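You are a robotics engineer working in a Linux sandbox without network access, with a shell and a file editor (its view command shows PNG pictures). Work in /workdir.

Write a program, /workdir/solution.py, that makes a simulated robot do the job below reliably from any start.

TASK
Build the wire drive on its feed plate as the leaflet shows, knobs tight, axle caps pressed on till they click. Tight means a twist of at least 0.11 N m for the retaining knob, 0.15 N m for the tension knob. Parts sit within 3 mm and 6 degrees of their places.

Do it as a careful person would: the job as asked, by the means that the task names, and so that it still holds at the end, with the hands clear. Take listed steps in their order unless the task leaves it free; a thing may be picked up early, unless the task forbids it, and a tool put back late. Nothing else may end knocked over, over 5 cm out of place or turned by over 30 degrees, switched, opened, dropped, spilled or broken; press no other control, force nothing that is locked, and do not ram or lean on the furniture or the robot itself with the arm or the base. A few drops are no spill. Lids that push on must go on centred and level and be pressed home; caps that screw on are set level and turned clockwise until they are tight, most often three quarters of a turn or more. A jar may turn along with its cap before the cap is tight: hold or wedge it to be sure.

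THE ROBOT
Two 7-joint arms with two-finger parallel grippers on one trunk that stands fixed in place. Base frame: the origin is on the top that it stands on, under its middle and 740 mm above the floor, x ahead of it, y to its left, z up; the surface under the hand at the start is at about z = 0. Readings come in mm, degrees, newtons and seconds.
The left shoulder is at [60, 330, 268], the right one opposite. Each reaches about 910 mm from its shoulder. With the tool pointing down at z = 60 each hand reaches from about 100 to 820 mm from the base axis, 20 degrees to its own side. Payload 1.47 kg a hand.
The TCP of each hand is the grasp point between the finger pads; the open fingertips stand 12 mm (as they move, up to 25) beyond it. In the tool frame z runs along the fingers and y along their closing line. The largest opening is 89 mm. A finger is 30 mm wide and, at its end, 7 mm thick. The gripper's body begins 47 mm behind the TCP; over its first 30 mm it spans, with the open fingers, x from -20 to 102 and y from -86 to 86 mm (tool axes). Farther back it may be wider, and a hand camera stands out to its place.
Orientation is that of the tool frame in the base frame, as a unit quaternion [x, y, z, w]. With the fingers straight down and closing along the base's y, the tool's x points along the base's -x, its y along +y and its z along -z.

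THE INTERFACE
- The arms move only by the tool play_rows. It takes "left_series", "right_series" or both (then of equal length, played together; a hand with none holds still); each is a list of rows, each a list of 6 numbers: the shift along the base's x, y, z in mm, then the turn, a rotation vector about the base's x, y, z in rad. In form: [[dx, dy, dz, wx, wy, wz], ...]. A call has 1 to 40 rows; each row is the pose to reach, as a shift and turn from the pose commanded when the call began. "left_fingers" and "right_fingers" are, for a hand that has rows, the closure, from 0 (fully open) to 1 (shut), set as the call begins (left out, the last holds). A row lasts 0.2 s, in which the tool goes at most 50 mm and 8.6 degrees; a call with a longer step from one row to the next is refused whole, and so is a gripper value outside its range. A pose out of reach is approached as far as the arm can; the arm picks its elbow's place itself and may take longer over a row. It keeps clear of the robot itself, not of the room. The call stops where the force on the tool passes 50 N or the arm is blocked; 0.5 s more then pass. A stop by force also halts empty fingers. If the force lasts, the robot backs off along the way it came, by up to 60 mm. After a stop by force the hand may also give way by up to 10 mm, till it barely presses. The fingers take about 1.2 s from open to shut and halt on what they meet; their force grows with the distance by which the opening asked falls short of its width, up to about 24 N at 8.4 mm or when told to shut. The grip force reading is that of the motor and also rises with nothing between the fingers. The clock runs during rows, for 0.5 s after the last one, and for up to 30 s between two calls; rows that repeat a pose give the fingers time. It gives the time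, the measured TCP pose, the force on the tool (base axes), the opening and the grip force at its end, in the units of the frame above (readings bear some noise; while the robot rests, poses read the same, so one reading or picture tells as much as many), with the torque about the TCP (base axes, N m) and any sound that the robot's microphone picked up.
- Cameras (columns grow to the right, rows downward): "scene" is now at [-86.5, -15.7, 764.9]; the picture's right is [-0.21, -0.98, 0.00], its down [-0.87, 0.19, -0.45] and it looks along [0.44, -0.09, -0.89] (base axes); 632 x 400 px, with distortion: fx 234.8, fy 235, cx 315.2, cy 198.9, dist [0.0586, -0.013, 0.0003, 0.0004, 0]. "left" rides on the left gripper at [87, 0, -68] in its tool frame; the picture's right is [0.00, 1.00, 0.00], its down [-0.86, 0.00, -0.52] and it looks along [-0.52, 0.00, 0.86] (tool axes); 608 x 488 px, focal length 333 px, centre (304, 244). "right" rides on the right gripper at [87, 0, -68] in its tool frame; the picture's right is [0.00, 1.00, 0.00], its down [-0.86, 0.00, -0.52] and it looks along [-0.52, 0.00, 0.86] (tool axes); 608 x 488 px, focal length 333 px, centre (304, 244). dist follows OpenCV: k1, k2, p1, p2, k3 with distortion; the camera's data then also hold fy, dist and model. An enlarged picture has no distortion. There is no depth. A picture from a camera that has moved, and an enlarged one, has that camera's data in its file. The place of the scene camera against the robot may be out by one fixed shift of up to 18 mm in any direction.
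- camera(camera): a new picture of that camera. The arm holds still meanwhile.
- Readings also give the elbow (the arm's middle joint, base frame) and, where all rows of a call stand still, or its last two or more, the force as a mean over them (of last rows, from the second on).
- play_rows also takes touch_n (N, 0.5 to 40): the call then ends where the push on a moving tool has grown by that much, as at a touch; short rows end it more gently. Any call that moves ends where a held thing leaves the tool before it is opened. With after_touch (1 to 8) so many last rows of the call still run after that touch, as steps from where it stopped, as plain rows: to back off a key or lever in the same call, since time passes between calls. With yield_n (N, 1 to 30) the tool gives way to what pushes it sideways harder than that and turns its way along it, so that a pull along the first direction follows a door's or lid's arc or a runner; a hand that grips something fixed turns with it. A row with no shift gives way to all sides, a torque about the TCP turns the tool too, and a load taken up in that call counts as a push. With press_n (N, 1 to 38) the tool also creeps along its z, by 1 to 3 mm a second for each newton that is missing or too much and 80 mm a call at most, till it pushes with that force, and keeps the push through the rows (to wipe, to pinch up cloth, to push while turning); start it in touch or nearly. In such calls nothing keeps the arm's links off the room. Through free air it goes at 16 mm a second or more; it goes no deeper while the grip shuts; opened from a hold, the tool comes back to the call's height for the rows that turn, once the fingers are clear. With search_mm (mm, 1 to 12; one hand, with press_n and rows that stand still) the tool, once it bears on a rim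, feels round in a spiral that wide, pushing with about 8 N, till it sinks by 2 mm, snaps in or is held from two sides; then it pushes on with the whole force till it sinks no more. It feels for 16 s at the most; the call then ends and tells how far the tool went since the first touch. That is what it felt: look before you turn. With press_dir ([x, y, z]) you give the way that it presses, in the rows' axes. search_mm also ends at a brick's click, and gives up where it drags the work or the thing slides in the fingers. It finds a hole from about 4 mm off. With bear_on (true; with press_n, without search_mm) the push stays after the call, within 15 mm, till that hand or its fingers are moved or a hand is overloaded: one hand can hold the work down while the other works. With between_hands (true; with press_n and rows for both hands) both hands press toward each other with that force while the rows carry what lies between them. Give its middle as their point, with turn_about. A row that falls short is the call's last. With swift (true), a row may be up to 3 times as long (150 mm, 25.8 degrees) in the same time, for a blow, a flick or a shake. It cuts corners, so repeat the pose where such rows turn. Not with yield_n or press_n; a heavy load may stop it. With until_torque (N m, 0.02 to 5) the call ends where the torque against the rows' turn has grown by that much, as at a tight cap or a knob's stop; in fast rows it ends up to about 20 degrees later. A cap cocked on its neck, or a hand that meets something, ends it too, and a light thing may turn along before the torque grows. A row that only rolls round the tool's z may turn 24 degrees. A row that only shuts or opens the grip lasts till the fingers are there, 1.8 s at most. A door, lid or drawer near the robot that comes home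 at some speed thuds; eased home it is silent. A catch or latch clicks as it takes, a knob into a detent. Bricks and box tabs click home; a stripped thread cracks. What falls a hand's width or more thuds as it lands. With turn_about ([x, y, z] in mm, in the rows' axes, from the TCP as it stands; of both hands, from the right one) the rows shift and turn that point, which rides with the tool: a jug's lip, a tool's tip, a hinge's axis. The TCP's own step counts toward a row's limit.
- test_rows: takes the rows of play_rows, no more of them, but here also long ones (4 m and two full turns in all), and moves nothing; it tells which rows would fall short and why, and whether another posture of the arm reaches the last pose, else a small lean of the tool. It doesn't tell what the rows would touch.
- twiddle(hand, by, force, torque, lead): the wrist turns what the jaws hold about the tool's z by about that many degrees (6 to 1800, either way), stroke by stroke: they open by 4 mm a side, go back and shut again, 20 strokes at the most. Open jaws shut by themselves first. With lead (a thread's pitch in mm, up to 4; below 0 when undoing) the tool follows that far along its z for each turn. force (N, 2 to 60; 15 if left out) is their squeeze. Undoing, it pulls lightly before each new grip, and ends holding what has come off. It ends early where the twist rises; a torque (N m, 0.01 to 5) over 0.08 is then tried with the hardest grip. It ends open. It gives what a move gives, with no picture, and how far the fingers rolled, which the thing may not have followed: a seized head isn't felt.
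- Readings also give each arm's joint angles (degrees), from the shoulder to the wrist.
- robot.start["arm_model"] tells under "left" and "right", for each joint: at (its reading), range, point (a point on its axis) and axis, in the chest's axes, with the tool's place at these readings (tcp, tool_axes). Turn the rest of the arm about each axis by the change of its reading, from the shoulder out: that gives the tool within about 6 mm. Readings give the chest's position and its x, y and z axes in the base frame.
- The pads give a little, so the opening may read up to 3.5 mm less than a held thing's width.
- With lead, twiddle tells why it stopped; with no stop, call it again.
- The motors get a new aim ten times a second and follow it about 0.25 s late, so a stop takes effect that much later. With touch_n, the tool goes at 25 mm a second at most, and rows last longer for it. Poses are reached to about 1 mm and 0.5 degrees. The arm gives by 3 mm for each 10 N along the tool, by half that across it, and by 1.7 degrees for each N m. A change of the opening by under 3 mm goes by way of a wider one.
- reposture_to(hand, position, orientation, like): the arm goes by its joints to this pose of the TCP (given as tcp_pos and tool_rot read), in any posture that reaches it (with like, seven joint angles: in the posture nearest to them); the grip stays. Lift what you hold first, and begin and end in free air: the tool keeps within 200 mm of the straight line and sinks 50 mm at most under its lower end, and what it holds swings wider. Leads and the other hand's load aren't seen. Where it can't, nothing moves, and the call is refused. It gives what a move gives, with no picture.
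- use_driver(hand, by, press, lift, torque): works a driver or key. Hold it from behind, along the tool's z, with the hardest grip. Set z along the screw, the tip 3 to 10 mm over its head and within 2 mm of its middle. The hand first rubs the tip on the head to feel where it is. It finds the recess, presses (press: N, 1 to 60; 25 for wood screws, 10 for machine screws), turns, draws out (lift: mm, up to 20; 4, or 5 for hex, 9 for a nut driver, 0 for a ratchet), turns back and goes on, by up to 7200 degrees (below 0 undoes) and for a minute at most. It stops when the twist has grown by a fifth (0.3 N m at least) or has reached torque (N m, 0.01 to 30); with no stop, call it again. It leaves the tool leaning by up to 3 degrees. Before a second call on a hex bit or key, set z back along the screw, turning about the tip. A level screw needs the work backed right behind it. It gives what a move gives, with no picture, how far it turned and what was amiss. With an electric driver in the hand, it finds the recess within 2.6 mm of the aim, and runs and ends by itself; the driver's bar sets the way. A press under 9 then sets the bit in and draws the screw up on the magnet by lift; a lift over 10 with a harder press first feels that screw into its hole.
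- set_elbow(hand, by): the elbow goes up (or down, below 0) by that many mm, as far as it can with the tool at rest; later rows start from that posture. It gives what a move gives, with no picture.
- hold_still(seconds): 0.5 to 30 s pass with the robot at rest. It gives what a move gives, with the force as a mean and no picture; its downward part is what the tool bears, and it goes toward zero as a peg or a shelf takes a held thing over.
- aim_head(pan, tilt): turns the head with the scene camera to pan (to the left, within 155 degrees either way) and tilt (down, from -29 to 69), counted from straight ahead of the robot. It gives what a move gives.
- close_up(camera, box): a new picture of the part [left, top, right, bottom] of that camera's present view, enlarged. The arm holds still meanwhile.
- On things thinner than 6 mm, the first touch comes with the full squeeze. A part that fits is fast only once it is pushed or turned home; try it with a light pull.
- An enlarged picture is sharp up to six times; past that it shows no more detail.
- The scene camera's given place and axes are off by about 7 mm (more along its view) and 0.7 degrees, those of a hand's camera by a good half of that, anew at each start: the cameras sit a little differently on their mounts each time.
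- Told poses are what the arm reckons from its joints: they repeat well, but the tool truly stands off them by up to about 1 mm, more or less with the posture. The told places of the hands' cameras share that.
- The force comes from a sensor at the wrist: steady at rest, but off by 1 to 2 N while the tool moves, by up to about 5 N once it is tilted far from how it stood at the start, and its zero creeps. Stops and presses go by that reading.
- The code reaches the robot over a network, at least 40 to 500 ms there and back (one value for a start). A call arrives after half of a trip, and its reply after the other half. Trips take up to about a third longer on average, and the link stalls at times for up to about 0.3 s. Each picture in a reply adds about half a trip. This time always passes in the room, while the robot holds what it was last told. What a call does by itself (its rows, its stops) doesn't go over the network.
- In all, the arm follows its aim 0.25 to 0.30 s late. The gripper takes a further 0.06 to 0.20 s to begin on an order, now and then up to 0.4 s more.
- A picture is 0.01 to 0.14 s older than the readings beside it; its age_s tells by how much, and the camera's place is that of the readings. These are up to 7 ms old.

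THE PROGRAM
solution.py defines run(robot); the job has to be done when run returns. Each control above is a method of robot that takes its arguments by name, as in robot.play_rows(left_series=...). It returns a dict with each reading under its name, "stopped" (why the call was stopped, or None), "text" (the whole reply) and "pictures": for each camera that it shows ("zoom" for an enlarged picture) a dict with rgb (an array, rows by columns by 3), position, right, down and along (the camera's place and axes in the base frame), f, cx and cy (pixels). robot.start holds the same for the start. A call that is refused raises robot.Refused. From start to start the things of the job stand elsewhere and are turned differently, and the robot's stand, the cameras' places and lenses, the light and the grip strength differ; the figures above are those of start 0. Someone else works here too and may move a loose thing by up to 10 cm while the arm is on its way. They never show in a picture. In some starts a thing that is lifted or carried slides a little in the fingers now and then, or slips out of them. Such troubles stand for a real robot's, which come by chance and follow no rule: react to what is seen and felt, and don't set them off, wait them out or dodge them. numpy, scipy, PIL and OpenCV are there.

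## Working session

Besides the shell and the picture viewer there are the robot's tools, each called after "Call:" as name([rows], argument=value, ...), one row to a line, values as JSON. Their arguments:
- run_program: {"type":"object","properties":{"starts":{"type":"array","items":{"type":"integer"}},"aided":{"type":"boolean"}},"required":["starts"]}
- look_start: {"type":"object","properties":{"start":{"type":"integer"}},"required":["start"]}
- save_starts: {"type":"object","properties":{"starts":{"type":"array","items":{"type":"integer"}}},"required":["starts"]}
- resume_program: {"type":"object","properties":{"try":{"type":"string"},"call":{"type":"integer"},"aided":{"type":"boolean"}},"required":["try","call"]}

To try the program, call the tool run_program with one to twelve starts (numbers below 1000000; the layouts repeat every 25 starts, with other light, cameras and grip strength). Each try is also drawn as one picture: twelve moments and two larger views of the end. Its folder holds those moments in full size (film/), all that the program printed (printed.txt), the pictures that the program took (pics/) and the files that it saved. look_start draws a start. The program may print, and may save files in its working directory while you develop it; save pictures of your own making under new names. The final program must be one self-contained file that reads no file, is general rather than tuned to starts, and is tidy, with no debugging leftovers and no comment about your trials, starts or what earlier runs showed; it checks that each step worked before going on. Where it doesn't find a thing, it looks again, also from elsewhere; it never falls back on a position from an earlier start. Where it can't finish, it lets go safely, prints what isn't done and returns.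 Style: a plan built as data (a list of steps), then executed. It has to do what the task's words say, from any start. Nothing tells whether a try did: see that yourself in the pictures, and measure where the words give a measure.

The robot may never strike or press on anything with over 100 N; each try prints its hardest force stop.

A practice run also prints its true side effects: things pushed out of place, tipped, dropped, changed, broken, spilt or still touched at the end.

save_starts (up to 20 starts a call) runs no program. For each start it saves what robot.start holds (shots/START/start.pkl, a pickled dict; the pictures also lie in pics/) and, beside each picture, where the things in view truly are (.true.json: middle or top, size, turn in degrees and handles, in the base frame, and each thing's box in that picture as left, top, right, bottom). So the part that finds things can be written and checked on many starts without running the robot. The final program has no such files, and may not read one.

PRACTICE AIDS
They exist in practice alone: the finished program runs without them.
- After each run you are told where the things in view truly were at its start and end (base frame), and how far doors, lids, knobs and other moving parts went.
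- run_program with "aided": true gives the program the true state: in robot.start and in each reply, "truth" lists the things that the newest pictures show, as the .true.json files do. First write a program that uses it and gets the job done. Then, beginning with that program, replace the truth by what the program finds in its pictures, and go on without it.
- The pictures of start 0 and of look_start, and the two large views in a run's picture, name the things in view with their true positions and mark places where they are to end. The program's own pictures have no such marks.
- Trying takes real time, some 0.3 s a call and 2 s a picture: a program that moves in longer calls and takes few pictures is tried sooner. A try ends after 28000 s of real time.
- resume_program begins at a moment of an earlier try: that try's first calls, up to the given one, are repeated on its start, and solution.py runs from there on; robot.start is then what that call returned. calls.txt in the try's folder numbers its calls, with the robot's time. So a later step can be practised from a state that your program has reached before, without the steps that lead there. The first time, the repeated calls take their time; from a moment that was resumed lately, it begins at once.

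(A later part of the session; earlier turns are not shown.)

```bash
cd /workdir && cat src/10_vision.py src/20_parts.py
```

```text
# ---------------------------------------------------------------- pictures

OTHER, WOOD, RED, ORANGE, YELLOW, GREEN, BLUE, LIGHT, DARK, SHADE, KNOWN = range(11)


@dataclass
class Camera:
    """What has been learnt about a hand camera."""
    mount: np.ndarray = field(default_factory=lambda: np.zeros(6))    # its correction: shift and turn in its own axes
    wood: np.ndarray = field(default_factory=lambda: np.array([0.28, -0.37, 4.75]))    # the bench's log colour in it


def classify(image, camera):
    """Names each pixel's colour, judged against the wood of the bench."""
    red, green, blue = cv2.split(np.log(image + 8))
    tint = np.dstack([red - green, blue - green, green])
    woody = (np.abs(tint - (0.3, -0.39, 4.8)) < (0.15, 0.17, 0.8)).all(2)
    if woody.mean() > 0.08:
        camera.wood = np.median(tint[woody][::7], axis=0)
    a, b, light = cv2.split((tint - camera.wood - (-0.23, 0.31, 0)).astype(np.float32))
    strength, hue = np.hypot(a, b), np.degrees(np.arctan2(b, a))
    tests = {WOOD: np.hypot(a - 0.23, b + 0.31) < 0.14,
             RED: (np.abs(hue) < 22) & (strength > 0.4),
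             ORANGE: (hue > -61) & (hue <= -22) & (strength > 0.64),
             YELLOW: (hue > -112) & (hue <= -61) & ((strength > 0.64) | ((strength > 0.2) & (light > 0.2) & (hue < -74))),
             GREEN: (hue > -175) & (hue <= -112) & (strength > 0.3),
             BLUE: (hue > 100) & (hue < 170) & (strength > 0.28),
             LIGHT: (strength < 0.2) & (light >= -0.05),
             DARK: (strength < 0.2) & (light < -0.05)}
    return np.select(list(tests.values()), list(tests), OTHER).astype(np.uint8)


class View:
    """A picture from a hand camera, with the fingers that stand in it."""

    def __init__(self, picture, camera, opening=FULL_OPENING):
        self.rgb = np.ascontiguousarray(np.asarray(picture["rgb"])[..., :3])
        self.smooth = cv2.GaussianBlur(self.rgb.astype(np.float32), (0, 0), 0.8)
        self.colours = classify(self.smooth, camera)
        self.f = float(picture["f"])
        self.centre = np.array([picture["cx"], picture["cy"]], float) - 0.5
        axes = np.column_stack([picture["right"], picture["down"], picture["along"]])
        self.told = frame(picture["position"], Rotation.from_matrix(axes).as_matrix())
        self.tool = self.told @ np.linalg.inv(CAMERA_IN_TOOL)
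        self.fingers = placed(fingers(opening, 1.0), self.tool)
        self.camera = camera
        self.fields = {}

    def pose(self, mount=None):
        return self.told @ twist(self.camera.mount if mount is None else mount)

    @property
    def eye(self):
        return self.pose()[:3, 3]

    def project(self, points, mount=None):
        pose = self.pose(mount)
        local = (np.asarray(points, float) - pose[:3, 3]) @ pose[:3, :3]
        return self.centre + self.f * local[..., :2] / np.maximum(local[..., 2:], 1.0)

    def on_level(self, pixels, z):
        """Where the rays through these pixels meet the height z."""
        pose = self.pose()
        rays = (np.asarray(pixels, float) - self.centre) / self.f @ pose[:3, :2].T + pose[:3, 2]
        return pose[:3, 3] + rays * ((z - pose[2, 3]) / np.minimum(rays[..., 2:], -1e-3))

    def scale(self, point):
        """Pixels per mm at this point."""
        pose = self.pose()
        return self.f / max((np.asarray(point) - pose[:3, 3]) @ pose[:3, 2], 1.0)

    def inside(self, pixels, margin=0.0):
        size = np.array(self.rgb.shape[1::-1]) - 1
        return ((pixels >= margin) & (pixels <= size - margin)).all(-1)

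    def sees(self, points, solids=()):
        return self.inside(self.project(points), 3) & ~hidden(self.fingers + list(solids), points, self.eye)

    def colour_at(self, points):
        pixels = np.round(self.project(points)).astype(int)
        inside = self.inside(pixels)
        pixels[~inside] = 0
        return np.where(inside, self.colours[pixels[..., 1], pixels[..., 0]], OTHER)

    def silhouette(self, solids):
        mask, pose = np.zeros(self.colours.shape, np.uint8), self.pose()
        for solid in solids:
            points = solid.skin(solid.radius / 2 if solid.radius else 60.0)
            points = points[(points - pose[:3, 3]) @ pose[:3, 2] > 8]
            if len(points) > 2:
                hull = cv2.convexHull(np.round(self.project(points) * 4).astype(np.int32))
                cv2.fillConvexPoly(mask, hull, 1, shift=2)
        return mask > 0

    def directions(self, shrink):
        if shrink not in self.fields:
            small = cv2.resize(self.rgb, None, fx=shrink, fy=shrink, interpolation=cv2.INTER_AREA)
            self.fields[shrink] = np.pad(direction_field(small), FIELD_BORDER)
        return self.fields[shrink]

    def sample(self, pixels, image=None):
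        image = self.smooth if image is None else image
        flat = np.asarray(pixels, np.float32).reshape(-1, 2)
        padded = np.pad(flat, ((0, -len(flat) % 256 or 256), (0, 0))).reshape(-1, 256, 2)
        out = cv2.remap(image, padded, None, cv2.INTER_LINEAR, borderMode=cv2.BORDER_REPLICATE)
        return out.reshape((-1,) + image.shape[2:])[:len(flat)].reshape(np.shape(pixels)[:-1] + image.shape[2:])


def edge_normals(view, edges, mount=None):
    """Pixels of edge points, the unit normals that lead off their face, and pixels per mm along those."""
    pixels, outward, along = view.project([edges[:, 0] + step for step in (0, 0.1 * edges[:, 1], 0.1 * edges[:, 2])], mount)
    outward, along = (outward - pixels) / 0.1, along - pixels
    normals = along[:, ::-1] * [1, -1] / (np.linalg.norm(along, axis=1, keepdims=True) + 1e-9)
    scale = (normals * outward).sum(1)
    return pixels, normals * np.where(scale < 0, -1, 1)[:, None], np.abs(scale)


def match_edges(view, edges, mount, reach):
    """Walks off the face at each edge point and finds the first clear change of colour within `reach` mm."""
    pixels, normals, scale = edge_normals(view, edges, mount)
    span = np.maximum(reach * scale, 2.0)
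    count = int(np.ceil(span.max())) + 2
    steps = np.arange(-count, count + 1.0)
    line = pixels[:, None] + steps[:, None] * normals[:, None]
    side = (normals[:, ::-1] * [1, -1])[:, None]
    colours = sum(view.sample(line + k * side) for k in (-1.2, 0.0, 1.2)) / 3
    slope = np.linalg.norm(colours[:, 2:] - colours[:, :-2], axis=2) / 2
    middle, near = slope[:, 1:-1], np.abs(steps[2:-2]) <= span[:, None]
    floor = np.maximum(MIN_EDGE_SLOPE, 0.22 * (middle * near).max(1, keepdims=True))
    peaks = near & (middle >= slope[:, :-2]) & (middle > slope[:, 2:]) & (middle > floor)
    first, rows = peaks.argmax(1), np.arange(len(edges))
    a, b, c = (slope[rows, first + k] for k in range(3))
    offset = steps[2:-2][first] + np.clip(0.5 * (a - c) / np.minimum(a - 2 * b + c, -1e-6), -0.5, 0.5)
    found = peaks.any(1) & view.inside(pixels, 3)
    return pixels + offset[:, None] * normals, normals, scale, found


def fit_edges(sightings, start, spread, reaches=(2.5, 1.8, 1.2, 0.8)):
    """Adjusts parameters until model edges lie on picture edges.

    Each sighting is (view, model); model(parameters) gives (edges in the base frame, camera correction or None).
    `spread` says how far each parameter may be from `start`.
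    Returns the parameters and, for each sighting, which of its edge points were confirmed.
    """
    start, spread = np.asarray(start, float), np.asarray(spread, float)
    x = start.copy()
    for reach in reaches:
        matches = [match_edges(view, *model(x), reach) for view, model in sightings]
        scale = np.concatenate([m[2] for m in matches])
        found = np.concatenate([m[3] for m in matches])
        noise = np.maximum(0.2 * reach * scale, 0.5)

        def misses(parameters):
            out = []
            for (view, model), (pixels, normals, _, _) in zip(sightings, matches):
                edges, mount = model(parameters)
                out.append(((view.project(edges[:, 0], mount) - pixels) * normals).sum(1))
            return np.concatenate(out)

        miss = misses(x)
        slopes = np.column_stack([(misses(x + 1e-3 * d) - miss) / 1e-3 for d in np.diag(spread)])
        step = np.zeros(len(x))
        for widen in (4, 3, 2, 1.5, 1, 1, 1, 1):
            left = (miss + slopes @ step) / (widen * noise)
            weight = found / (1 + left ** 2) ** 2 / noise ** 2 / EDGE_REDUNDANCY
            step = -np.linalg.solve((slopes.T * weight) @ slopes + np.eye(len(x)),
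                                    (slopes.T * weight) @ miss + (x - start) / spread)
        x = x + step * spread
    confirmed = found & (np.abs(misses(x)) < np.maximum(0.45 * scale, 0.9))
    return x, np.split(confirmed, np.cumsum([len(m[3]) for m in matches])[:-1])


def direction_field(rgb):
    """The direction of the colour change at each pixel, as a complex number of doubled angle and length below 1."""
    image = cv2.GaussianBlur(rgb.astype(np.float32), (0, 0), 0.7)
    dx, dy = (cv2.Sobel(image, cv2.CV_32F, *d, scale=0.125) for d in ((1, 0), (0, 1)))
    xx, yy, xy = (dx * dx).sum(2), (dy * dy).sum(2), (dx * dy).sum(2)
    return ((xx - yy + 2j * xy) / (xx + yy + 60.0)).astype(np.complex64)


def search_edges(view, edges, poses, radius, resolution=1.3):
    """Slides the edges, in each of the poses, over the picture by up to `radius` mm. Gives the best pose and its score."""
    middle = edges[:, 0].mean(0)
    anchor = apply(poses[0], middle)
    shrink = 1 / max(1.0, np.round(2 * view.scale(anchor) / resolution) / 2)
    field = view.directions(shrink)
    reach = min(int(np.ceil(radius * view.scale(anchor) * shrink)), FIELD_BORDER)
    side = 2 * reach + 1
    best = (-1.0, poses[0])
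    for pose in poses:
        pixels, normals, _ = edge_normals(view, moved(pose, edges))
        corners = np.round((pixels + 0.5) * shrink - 0.5).astype(int) - reach + FIELD_BORDER
        usable = view.inside(pixels) & (corners >= 0).all(1) & (corners + side <= field.shape[::-1]).all(1)
        if not usable.any():
            continue
        windows = np.lib.stride_tricks.sliding_window_view(field, (side, side))[corners[usable, 1], corners[usable, 0]]
        wanted = ((normals[usable, 0] - 1j * normals[usable, 1]) ** 2).astype(np.complex64)
        scores = (wanted @ windows.reshape(len(wanted), -1)).real / max(usable.sum(), 0.6 * len(edges))
        if scores.max() > best[0]:
            row, column = divmod(scores.argmax(), side)
            here = apply(pose, middle)
            there = view.on_level(view.project(here) + (np.array([column, row]) - reach) / shrink, here[2])
            best = (float(scores.max()), frame(there - here) @ pose)
    return best[1], best[0]


# ---------------------------------------------------------------- the kit
# A part's own frame lies in its underside, on the axis by which it is fitted, with z up.

class Shape:
    """Solids that stand on the plane z = 0."""
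    solids: list

    def corners(self):
        return [solid.corners() for solid in self.solids]

    def middle(self):
        return (np.vstack(self.corners).min(0) + np.vstack(self.corners).max(0)) / 2

    @property
    def height(self):
        return 2 * self.middle[2]


@dataclass(eq=False)
class Kind(Shape):
    name: str
    count: int
    period: float          # the turn after which it looks the same; 0 for round parts
    edges: np.ndarray      # the borders of its top faces
    patches: list          # points, with a weight for each colour that may show there; glare makes a top paler
    solids: list

    @property
    def whole(self):
        return self


def ring(radius, z):
    return circle(radius, z)[::2, 0]


def grid(x0, x1, y0, y1, z):
    return np.array([(x, y, z) for x in np.linspace(x0, x1, 5) for y in np.linspace(y0, y1, 3)])


def guide(name, period, noses, top, side):
    return Kind(name, 1, period, rectangle(-7.1, 7.1, -5.1, 5.1, 36, 0.8),
                [(grid(-4, 4, -2, 2, 36), top), (np.linspace((0, 0, 3), (0, 0, 18), 8), side)],
                [box(-8, 8, -6, 6, 0, 36), box(*noses, -3, 3, 15, 21)])


BLACK, BRASS = {DARK: 1, LIGHT: 0.5}, {YELLOW: 1, LIGHT: 0.85}
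LEVER = Kind("pressure lever", 2, 360,
             np.concatenate([rectangle(-35.8, 41.2, -8.1, 8.1, 10), circle(4.3, 10, hole=True),
                             circle(3.5, 10, -26, hole=True), circle(3.7, 34, 31.1)]),
             [(grid(-18, -8, -4, 4, 10), {RED: 1})], [box(-37.8, 43.2, -10, 10, 0, 10), post(5, 10, 34, 31.1)])
INLET = guide("inlet guide", 360, (0, 24), {ORANGE: 1, YELLOW: 0.7, WOOD: 0.7, OTHER: 0.7}, {ORANGE: 1, RED: 0.5})
CENTRE = guide("centre guide", 180, (-13, 13), {LIGHT: 1}, {LIGHT: 1, DARK: 1, WOOD: 1, OTHER: 1})
OUTLET = guide("outlet guide", 360, (0, 24), BRASS, {YELLOW: 1, LIGHT: 0.3, ORANGE: 0.3})
GEAR = Kind("carrier gear", 2, 0, np.concatenate([circle(18, 10), circle(5.8, 10, hole=True)]),
            [(ring(12, 10), BLACK)], [post(19.5, 0, 10)])
PINION = Kind("motor pinion", 1, 0, np.concatenate([circle(8.95, 25), circle(4.35, 25, hole=True)]),
              [(ring(6.7, 25), {LIGHT: 1})], [post(16.5, 0, 10), post(9, 10, 25)])
DRIVE_ROLLER = Kind("drive roller", 2, 0, np.concatenate([circle(19.4, 16), circle(5.8, 16, hole=True)]),
                    [(ring(11.5, 16), BRASS)], [post(20, 0, 16)])
PRESSURE_ROLLER = Kind("pressure roller", 2, 0,
                       np.concatenate([circle(19.4, 16), circle(13.9, 16, hole=True), circle(8, 16)]),
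                       [(ring(16.7, 16), {LIGHT: 1, DARK: 0.9})], [post(20, 0, 16)])
CAP = Kind("axle cap", 2, 0, circle(8, 14), [(ring(4, 14), {GREEN: 1})], [post(9, 0, 14)])
RETAINING_KNOB = Kind("retaining knob", 2, 0, circle(12.7, 16), [(ring(7, 16), BLACK)], [post(13.5, 0, 16)])
TENSION_KNOB = Kind("tension knob", 2, 0, circle(10.1, 40), [(ring(5, 40), {BLUE: 1, LIGHT: 0.3, OTHER: 0.3})],
                    [post(8, 0, 22), post(12, 22, 40)])
GUARD = Kind("gear guard", 1, 360,
             np.concatenate([rectangle(-40, 40, -8, 8, 30), circle(4.3, 30, -30, hole=True),
                             circle(4.3, 30, 30, hole=True), line((12, 11), (12, 37.8), 29.5),
                             line((12, 37.8), (-12, 37.8), 29.5), line((-12, 37.8), (-12, 11), 29.5)]),
             [(grid(-18, 18, -4, 4, 30), {YELLOW: 1, LIGHT: 0.6})], [box(-42, 42, -10, 10, 0, 30), box(-12, 12, 10, 38, 27, 29.5)])
KINDS = [LEVER, INLET, CENTRE, OUTLET, GEAR, PINION, DRIVE_ROLLER, PRESSURE_ROLLER, CAP, RETAINING_KNOB,
         TENSION_KNOB, GUARD]
NOSED = (INLET, OUTLET)    # their tops look the same either way round

# The plate's frame lies in the middle of its top: x runs to TO TORCH, y to the motor.
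PLATE_HEIGHT = 50.0
SHAFT, MOTOR_SHAFT, PIVOT, STUD, GUARD_PIN = (32, -1.6), (0, -20), (63.1, 39.8), (89.1, 39.8), (30, -51)
AXLE, WIRE_LINE, OUTER_SOCKET = (32, 39.8), 19.3, 75.0
PINS = [(side * x, y, height, radius, top)
        for (x, y), height, radius, top in ((SHAFT, 36.2, 3, 1.95), (PIVOT, 15.7, 4, 2.75), (STUD, 21.8, 3, 1.9),
                                            (GUARD_PIN, 17.7, 4, 2.75))
        for side in (-1, 1)] + [(*MOTOR_SHAFT, 19.6, 4, 2.75)]
PLATE_RIM = rectangle(-109.9, 109.9, -62.9, 62.9, 0, 3)
PLATE_OUTLINE = np.concatenate([PLATE_RIM] + [circle(5, 0.4, x, -53, hole=True) for x in (-100, 100)])
PLATE_EDGES = np.concatenate([PLATE_OUTLINE] + [circle(top, height, x, y) for x, y, height, _, top in PINS])
UNDER_PLATE = box(-112, 112, -65, 65, -PLATE_HEIGHT, 0)      # its rim overhangs the pedestal
MOTOR = post(20.5, 40, 140).at(frame((0, 0, -29)) @ turn("x", -90))
PLATE_SOLIDS = ([box(-112, 112, -65, 65, -9, 0), box(-65, 65, -40, 40, -PLATE_HEIGHT, -9),
                 box(-86, 86, -41, 41, -PLATE_HEIGHT, -44), MOTOR]
                + [post(radius, 0, height, x, y) for x, y, height, radius, _ in PINS]
                + [post(5, 0, 25.5, side * SHAFT[0], SHAFT[1]) for side in (-1, 1)]
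                + [box(x - 11, x + 11, WIRE_LINE - 9, WIRE_LINE + 9, 0, 10) for x in (-OUTER_SOCKET, 0, OUTER_SOCKET)])


# The leaflet's frame lies in the middle of its foot, with y leading away behind it.
LEAFLET_HALF_WIDTH = 213.0
LEAFLET_SOLIDS = [box(-LEAFLET_HALF_WIDTH, LEAFLET_HALF_WIDTH, 0, 305, -8, 0).at(turn("x", 60)),
                  box(-LEAFLET_HALF_WIDTH, LEAFLET_HALF_WIDTH, 40, 170, 0, 70)]
SHOULDERS = {"left": np.array([60.0, 330.0]), "right": np.array([60.0, -330.0])}
ROBOT_SOLIDS = ([post(radius, 0, top, *place) for place in SHOULDERS.values() for radius, top in ((64, 12), (50, 330))]
                + [post(51, 0, 60), box(-90, 35, -28, 28, 0, 330)])
KEEP_OUT = ([post(radius, low, high, x + ahead, y) for x, y in SHOULDERS.values()
             for radius, low, high, ahead in ((69, 37, 90, 13.5), (66, 90, 345, 4))] + ROBOT_SOLIDS[-2:])
```

```bash
cd /workdir && cat src/30_find.py src/35_fallen.py
```

```text
# ---------------------------------------------------------------- finding things

@dataclass(eq=False)
class Part:
    kind: Shape            # its kind, or how it lies if it has fallen over
    pose: np.ndarray
    score: float = 0.0
    nose: float = 0.0      # the evidence that a guide points the way that its pose says

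    @property
    def solids(self):
        return placed(self.kind.solids, self.pose)

    @property
    def place(self):
        return self.pose[:3, 3]

    @property
    def middle(self):
        return apply(self.pose, self.kind.middle)

    @property
    def marks(self):
        """The points by which it is measured."""
        return apply(self.pose, self.kind.edges[:, 0] if self.upright else np.vstack(self.kind.corners))

    @property
    def upright(self):
        return self.kind is self.kind.whole

    @property
    def oriented(self):
        return self.kind not in NOSED or self.nose > 0.6


def blobs(view, mask, z, smallest, largest):
    """The middle, at height z, and the radius of each patch of the mask whose area in mm2 is in this range."""
    count, _, stats, middles = cv2.connectedComponentsWithStats(mask.astype(np.uint8))
    for index in range(1, count):
        middle = view.on_level(middles[index], z)
        scale = view.scale(middle)
        if smallest < stats[index, cv2.CC_STAT_AREA] / scale ** 2 < largest and scale > 0.45:
            yield middle, max(stats[index, 2:4]) / scale / 2


def find_plate(views):
    """The plate's pose from its outline and its two screws, or None."""
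    best = (None, 0.5)
    for view in views:
        grey = np.isin(view.colours, (LIGHT, DARK)) & ~view.silhouette(view.fingers + ROBOT_SOLIDS)
        grey = cv2.morphologyEx(grey.astype(np.uint8), cv2.MORPH_OPEN, np.ones((9, 9)))
        for middle, _ in blobs(view, grey, PLATE_HEIGHT, 9000, 45000):
            pose, _ = search_edges(view, PLATE_OUTLINE, [flat(*middle, yaw) for yaw in range(-180, 0, 3)], 45, 0.5)
            for flip in (0, 180):
                start = pose @ turn("z", flip)
                for span, radius in ((4, 12), (1, 4)):
                    turns = [start @ turn("z", a) for a in np.linspace(-span, span, 7)]
                    start, score = search_edges(view, PLATE_EDGES, turns, radius)
                screws = apply(start, [(-100, -53, 2), (100, -53, 2)])
                score += 0.1 * (view.colour_at(screws) == DARK)[view.sees(screws)].sum()
                if score > best[1]:
                    best = (start, score)
    return best[0]


class Bench:
    """A map of where bare wood has been seen."""
    CELL, ORIGIN, SHAPE = 4.0, np.array([-100.0, -1000.0]), (250, 500)

    def __init__(self):
        self.cells = np.stack(np.meshgrid(*map(np.arange, self.SHAPE), indexing="ij"), -1) * self.CELL + self.ORIGIN
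        self.wood = np.zeros(self.SHAPE, bool)

    def add(self, view):
        bare = cv2.erode((view.colours == WOOD).astype(np.uint8), np.ones((3, 3))).astype(np.float32)
        pixels = view.project(np.dstack([self.cells, np.zeros(self.SHAPE)]))
        self.wood |= view.inside(pixels) & (view.sample(pixels, bare) > 0.5)

    def bare(self, points):
        index = np.clip(np.round((points[..., :2] - self.ORIGIN) / self.CELL).astype(int), 0, np.array(self.SHAPE) - 1)
        return self.wood[index[..., 0], index[..., 1]]

    def find_leaflet(self, plate):
        """The leaflet's foot: a straight border of the wood, somewhere behind the plate."""
        along = np.linspace(-1, 1, 22) * (LEAFLET_HALF_WIDTH - 8)
        covered = [(x, y, 0) for x in along for y in (5, 15)]
        free = ([(x, y, 0) for x in along for y in (-5, -15)]
                + [(side * (LEAFLET_HALF_WIDTH + x), 6, 0) for side in (-1, 1) for x in (8, 16, 24, 32)])
        places = apply(plate, [(x, y, 0) for x in range(-200, 201, 5) for y in range(150, 451, 3)])[:, :2]
        best = (-np.inf, None)
        for yaw in yaw_of(plate) + np.arange(-30, 30.1, 1.0):
            front, back = (self.bare(places[:, None] + apply(turn("z", yaw), p)[:, :2]).sum(1) for p in (free, covered))
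            index = (front - back).argmax()
            best = max(best, (front[index] - back[index], flat(*places[index], 0, yaw)), key=lambda pair: pair[0])
        return best[1] if best[0] > 0.4 * len(free) else None


def turnings(kind, pose, step=5.0):
    """The part's poses at all distinct turns about the middle of its top."""
    middle = frame(kind.edges[:, 0].mean(0) * (1, 1, 0))
    period = 180 if kind in NOSED else kind.period
    return [pose @ middle @ turn("z", yaw) @ np.linalg.inv(middle) for yaw in np.arange(0, max(period, 1), step)]


def colour_share(view, kind, pose, solids=()):
    """How well the colours that show on a part in this pose suit its kind."""
    share = 1.0
    for index, (points, weights) in enumerate(kind.patches):
        points = apply(pose, points)
        colours = view.colour_at(points)[view.sees(points, solids)]
        share *= np.mean([weights.get(colour, 0.0) for colour in colours]) if len(colours) else 0.8 * bool(index)
    return float(share)


def on_wood(view, part):
    """Whether bare bench shows round the part."""
    points = apply(part.pose, ring(np.abs(part.kind.edges[:, 0, :2]).max() + 14, 0))
    return (view.colour_at(points) == WOOD).mean() > 0.15


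def nose_evidence(view, part, solids):
    """Up to 1 where a guide's nose shows on the side on which its pose has it, down to -1 for the other side."""
    body = [box(-10, 10, -8, 8, -1, 37).at(part.pose)]
    bright = np.isin(view.colours, (ORANGE, YELLOW)) & ~view.silhouette(body)
    bright = cv2.dilate(bright.astype(np.uint8), np.ones(2 * [2 * int(2.5 * view.scale(part.place)) + 1]))
    shares = []
    for side in (1, -1):
        points = apply(part.pose, [(side * x, 0, 18) for x in range(12, 23)])
        points = points[view.sees(points, solids + body)]
        if len(points) < 4:
            return 0.0
        shares.append(view.sample(view.project(points), bright).mean())
    return shares[0] - shares[1]


def orient(part, views, solids):
    """Turns a guide's pose to the side on which these views, with those before them, show its nose."""
    for view in views if part.kind in NOSED else ():
        rating = rate(view, part, solids, 5.0)
        part.nose += nose_evidence(view, rating, solids) if rating and rating.score > 0.4 else 0.0
    if part.nose < 0:
        part.pose, part.nose = part.pose @ turn("z", 180), -part.nose


def rate(view, part, solids, radius, turns=(0,)):
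    """The part's best pose nearby in this view with its score, or None where too little of it is in view."""
    kind = part.kind
    seen = view.sees(apply(part.pose, kind.edges[:, 0]), solids)
    if seen.mean() < 0.45 or view.scale(part.place) < 0.55:
        return None
    pose, score = search_edges(view, kind.edges[seen], [part.pose @ turn("z", a) for a in turns], radius)
    return Part(kind, pose, score * colour_share(view, kind, pose, solids))


def candidates(view, solids):
    """Upright parts that patches of colour in this view might be."""
    free = ~view.silhouette(view.fingers + solids)
    for kind in KINDS:
        top = kind.edges[:, 0].mean(0)
        size = np.ptp(kind.edges[:, 0, :2], axis=0)
        for colour in (colour for colour, weight in kind.patches[0][1].items() if weight > 0.8):
            for middle, radius in blobs(view, (view.colours == colour) & free, top[2], 0.2 * size.prod(), 6 * size.prod() + 900):
                pose, score = search_edges(view, kind.edges, turnings(kind, frame(middle - top)),
                                           max(8.0, radius - size.min() / 4))
                part = Part(kind, pose, score * colour_share(view, kind, pose, solids))
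                if part.score > 0.35 and on_wood(view, part) and distance(solids, raised(pose, 5)[None, :3, 3])[0] > 4:
                    yield part


def overlap(a, b):
    def probes(part):
        return np.vstack([[solid.pose[:3, 3], *solid.skin(4.0)] for solid in part.solids])

    return np.linalg.norm(a.place - b.place) < 100 and min(distance(a.solids, probes(b)).min(),
                                                           distance(b.solids, probes(a)).min()) < -1.5


def find_parts(views, solids, region):
    """The upright loose parts that these views agree on, the surest first."""
    guesses = []
    found = [part for view in views for part in candidates(view, solids) if region(part.place)]
    for part in sorted(found, key=lambda part: -part.score):
        if not any(other.kind is part.kind and np.linalg.norm(other.place - part.place) < 6 for other in guesses):
            guesses.append(part)
    for part in guesses:
        ratings = [rating for view in views if (rating := rate(view, part, solids, 4.0))]
        scores = sorted((rating.score for rating in ratings), reverse=True)[:max(2, len(ratings) * 2 // 3)]
        part.score = (1 + 0.1 * np.log(len(part.kind.edges) / 40)) * sum(scores) / (len(scores) + 0.15)
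    parts = []
    for part in sorted(guesses, key=lambda part: -part.score):
        if part.score > 0.45 and not any(overlap(part, other) for other in parts):
            view = max(views, key=lambda view: view.scale(part.place) * view.sees(apply(part.pose, part.kind.edges[:, 0]), solids).mean() ** 2)
            pose, share = measure(view, part.kind.edges, part.pose, lying_flat(part.kind, 2), solids, 3, (-4, -2, 0, 2, 4))
            parts.append(Part(part.kind, pose if share > 0.5 else part.pose, part.score))
    return parts


# ---------------------------------------------------------------- measuring things

def lying_flat(kind, doubt):
    """The doubt in the pose of a part that stands on a level surface."""
    return doubt, doubt, 0, 0, 0, 3.0 if kind.period else 0


def measure(view, edges, pose, spread, solids=(), radius=0.0, turns=(0,), reaches=(1.8, 1.2, 0.8, 0.6)):
    """Fits the pose of a thing that is roughly known. Gives it with the share of its visible edges that agree.

    `spread` is the doubt in its three shifts and three turns, along the axes of the base.
    """
    edges = edges[view.sees(apply(pose, edges[:, 0]), solids)]
    if len(edges) < 8:
        return pose, 0.0
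    if radius:
        pose, _ = search_edges(view, edges, [pose @ turn("z", a) for a in turns], radius, 2.5)
    middle = frame(apply(pose, edges[:, 0].mean(0)))

    def adjusted(values):
        return middle @ twist(values) @ np.linalg.inv(middle) @ pose

    values, (confirmed,) = fit_edges([(view, lambda x: (moved(adjusted(x), edges), None))], np.zeros(6),
                                     np.maximum(spread, 1e-3), reaches)
    return adjusted(values), float(confirmed.mean())


def calibrate(views, plate):
    """The camera's mount and the plate's pose, from views of the bare plate from several sides. Or None."""
    marks, sightings = np.array([(x, y, z) for x in (-100, 100) for y in (-60, 60) for z in (0, 20)]), []
    for view in views:
        solids = placed(PLATE_SOLIDS, plate)
        edges = PLATE_EDGES[view.sees(apply(plate, PLATE_EDGES[:, 0]), solids)]
        pose, _ = max((search_edges(view, edges, [raised(plate, z) @ turn("z", a) for a in np.arange(-2, 2.1)], 20, 1.0)
                       for z in range(-12, 13, 4)), key=lambda pair: pair[1])
        for model, reaches in ((PLATE_RIM, (7, 6, 5, 4, 3)), (PLATE_EDGES, (2.5, 1.8, 1.2))):
            pose, share = measure(view, model, pose, (4, 4, 4, 0.7, 0.7, 1), placed(PLATE_SOLIDS, pose), reaches=reaches)
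        if share > 0.55:
            edges = PLATE_EDGES[view.sees(apply(pose, PLATE_EDGES[:, 0]), placed(PLATE_SOLIDS, pose))]
            sightings.append((view, edges, view.project(apply(pose, marks))))
    if len(sightings) < 3:
        return None

    def plate_of(x):
        return plate @ flat(x[6], x[7], 0, x[8])

    spread = np.array([5, 5, 7, 0.6, 0.6, 0.6, 10, 10, 2])
    rough = least_squares(lambda x: np.concatenate(
        [(view.project(apply(plate_of(x), marks), x[:6]) - pixels).ravel() for view, _, pixels in sightings] + [x / spread]),
        np.zeros(9), loss="soft_l1").x
    x, confirmed = fit_edges([(view, lambda x, edges=edges: (moved(plate_of(x), edges), x[:6]))
                              for view, edges, _ in sightings], rough, spread, (3, 2.5, 1.8, 1.2, 1.0))
    return (x[:6], plate_of(x)) if np.concatenate(confirmed).mean() > 0.55 else None


# ---------------------------------------------------------------- parts that have fallen over

@dataclass(eq=False)
class Lie(Shape):
    """A way in which a part may lie on the bench. A turn about its y axis brings the part nearer to upright."""
    whole: Kind
    tilt: float            # from upright
    least_turn: float      # that makes it drop into its next lie
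    spin: float = 0.0      # about its own axis, before the tilt
    next_tilt: float = 0.0

    def __post_init__(self):
        tilted = turn("y", -self.tilt) @ turn("z", self.spin)
        points = apply(tilted, np.vstack(self.whole.corners))
        self.rest = frame((-(points[:, 0].min() + points[:, 0].max()) / 2, 0, -points[:, 2].min())) @ tilted
        self.solids = placed(self.whole.solids, self.rest)
        self.name = self.whole.name
        self.period = 0 if self.tilt == 180 and not self.whole.period else 360

    @property
    def next(self):
        return next((lie for lie in LIES if (lie.whole, lie.spin, lie.tilt) == (self.whole, self.spin, self.next_tilt)),
                    self.whole)


LIES = [*(Lie(LEVER, 90, 55, spin) for spin in (-90, 90)),
        *(Lie(kind, *lie) for kind in NOSED for lie in ((90, 85, 90), (90, 80, 0), (45, 40, 180))),
        Lie(CENTRE, 90, 85, 90), Lie(CENTRE, 72, 60),
        *(Lie(kind, 90, 50) for kind in (GEAR, PINION, DRIVE_ROLLER, PRESSURE_ROLLER)),
        Lie(PINION, 116, 80), Lie(PINION, 180, 50, next_tilt=116),
        Lie(CAP, 90, 55), Lie(CAP, 180, 70, next_tilt=90),
        Lie(RETAINING_KNOB, 90, 55), Lie(RETAINING_KNOB, 180, 75, next_tilt=90),
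        Lie(TENSION_KNOB, 90, 85), Lie(TENSION_KNOB, 180, 70, next_tilt=90),
        Lie(GUARD, 90, 60, -90), Lie(GUARD, 180, 60, -90, next_tilt=90), Lie(GUARD, 44, 40, 90)]
BORES = {CAP: 3.5, RETAINING_KNOB: 2.5}      # these parts have the same outline either way up

GREY = {LIGHT: 1, DARK: 1, SHADE: 0.8, OTHER: 0.5, WOOD: -0.5}      # grey sides take on the colour of the wood
GOLD = {YELLOW: 1, ORANGE: 0.7, LIGHT: 0.5, OTHER: 0.3}
COATS = {LEVER: [{RED: 1, ORANGE: 0.5}, GREY], INLET: 2 * [{ORANGE: 1, RED: 0.7, YELLOW: 0.7, OTHER: 0.3}],
         CENTRE: 2 * [GREY], OUTLET: 2 * [GOLD], GEAR: [GREY], PINION: 2 * [GREY], DRIVE_ROLLER: [GOLD],
         PRESSURE_ROLLER: [GREY], CAP: [{GREEN: 1}], RETAINING_KNOB: [GREY], TENSION_KNOB: [GREY, {BLUE: 1}],
         GUARD: 2 * [GOLD]}      # the colours of each solid of a part


class Outline:
    """Judges poses of a part of one kind by the colours that a view shows inside and just outside its outline."""

    def __init__(self, view, kind, solids):
        known = view.silhouette(view.fingers + [solid.grown(1.0) for solid in solids])
        shade = (view.colours == WOOD) & (np.log(view.smooth[..., 1] + 8) < view.camera.wood[2] - 1.1)
        self.view, self.colours = view, np.select([known, shade], [KNOWN, SHADE], view.colours).astype(np.uint8)
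        self.weights = np.zeros((1 + len(COATS[kind]), KNOWN + 1))
        for weights, coat in zip(self.weights[1:], COATS[kind]):
            weights[:] = [{OTHER: 0, WOOD: -1, KNOWN: 0, **coat}.get(colour, -0.5) for colour in range(KNOWN + 1)]
        self.weights[0] = -0.5 * (self.weights.max(0) == 1)

    def blobs(self):
        mask = cv2.morphologyEx((self.weights[0] < 0)[self.colours].astype(np.uint8), cv2.MORPH_OPEN, np.ones((5, 5)))
        return [middle for middle, _ in blobs(self.view, mask, 10, 80, 4500)]

    def judge(self, shape, pose):
        """The area in mm2 that speaks for this pose less that against it, and the area of the outline that is in view."""
        scale = self.view.scale(pose[:3, 3])
        points = sorted(enumerate(apply(pose, corners) for corners in shape.corners),
                        key=lambda pair: -np.linalg.norm(pair[1].mean(0) - self.view.eye))
        hulls = [(index, self.view.project(corners)) for index, corners in points]
        pixels = np.vstack([hull for _, hull in hulls])
        low, high = np.clip([pixels.min(0) - 3 * scale, pixels.max(0) + 3 * scale], 0, self.colours.shape[::-1]).astype(int)
        colours = self.colours[low[1]:high[1], low[0]:high[0]]
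        if not colours.size:
            return np.zeros(2)
        labels = np.zeros(colours.shape, np.uint8)
        for index, hull in hulls:
            cv2.fillConvexPoly(labels, cv2.convexHull(np.round((hull - low) * 8).astype(np.int32)), index + 1, shift=3)
        counts = np.bincount((labels * (KNOWN + 1) + colours).ravel(), minlength=self.weights.size).reshape(self.weights.shape)
        return np.array([(counts * self.weights).sum(), counts[1:, :KNOWN].sum()]) / scale ** 2


def fit_outline(outlines, shape, pose, step, last_step):
    """Shifts and turns the pose on the bench, by ever smaller steps, to where the views agree best with it.

    Gives a part whose score is the area that speaks for it, and the share that this is of its outline.
    """
    def judged(pose):
        return (*sum(outline.judge(shape, pose) for outline in outlines), pose)

    best, pivot = judged(pose), frame(shape.middle)
    while step >= last_step:
        pose = best[-1]
        poses = [frame(step * np.array(way)) @ pose for way in ((1, 0, 0), (-1, 0, 0), (0, 1, 0), (0, -1, 0))]
        poses += [pose @ pivot @ turn("z", way * step) @ np.linalg.inv(pivot) for way in (-3, 3) if shape.period]
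        better = max(map(judged, poses), key=lambda fit: fit[0])
        best, step = (better, step) if better[0] > best[0] else (best, step / 2)
    area, whole, pose = best
    return Part(shape, pose, area), area / max(whole, 100.0 * len(outlines))


def bore_evidence(view, part, solids):
    """Above 0 where a bore shows in the end of the part that its pose has at the bottom, or none in the other end."""
    kind, evidence = part.kind.whole, 0.0
    pose = part.pose if part.upright else part.pose @ part.kind.rest
    for z, outward in ((0, -1), (kind.height, 1)):
        points = [apply(pose, ring(radius, z)) for radius in (BORES[kind] / 2, BORES[kind] + 3.5)]
        ray = view.eye - points[0].mean(0)
        facing = outward * pose[:3, 2] @ ray / np.linalg.norm(ray)
        if facing > 0.25 and view.sees(np.vstack(points), solids).all():
            inner, outer = (np.median(view.sample(view.project(spots)).sum(1)) + 10 for spots in points)
            evidence += outward * facing * np.clip(4 * (inner / outer - 0.72), -1, 1)
    return evidence


def identify(views, kind, place, solids):
    """How a part of this kind lies near this place, judged by its outline in these views. Or None."""
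    outlines, fits = [Outline(view, kind, solids) for view in views], []
    for shape in [kind] + [lie for lie in LIES if lie.whole is kind]:
        def centred(place, yaw):
            return flat(*place[:2], 0, yaw) @ frame(shape.middle * (-1, -1, 0))

        rough = max((fit_outline(outlines, shape, centred(place, yaw), 6, 3)[0] for yaw in range(0, shape.period or 1, 30)),
                    key=lambda part: part.score)
        for flip in (0, 180) if shape.period == 360 else (0,):
            start = centred(rough.middle, yaw_of(rough.pose) + flip)
            part, share = fit_outline(outlines, shape, start, 2, 0.25)
            bore = np.sign(sum(bore_evidence(view, part, solids) for view in views)) if kind in BORES else 0
            fits.append((part.score * (1 + 0.02 * part.upright + 0.03 * bore), share, part))
    log('   IDENTIFY', kind.name, len(views), [(getattr(p.kind,'tilt',0), getattr(p.kind,'spin',0), round(yaw_of(p.pose)), round(s), round(q, 2)) for s, q, p in sorted(fits, key=lambda fit: -fit[0])[:4]])
    _, share, part = max(fits, key=lambda fit: fit[0])
    return Part(part.kind, part.pose, 1.0) if share > 0.5 else None
```

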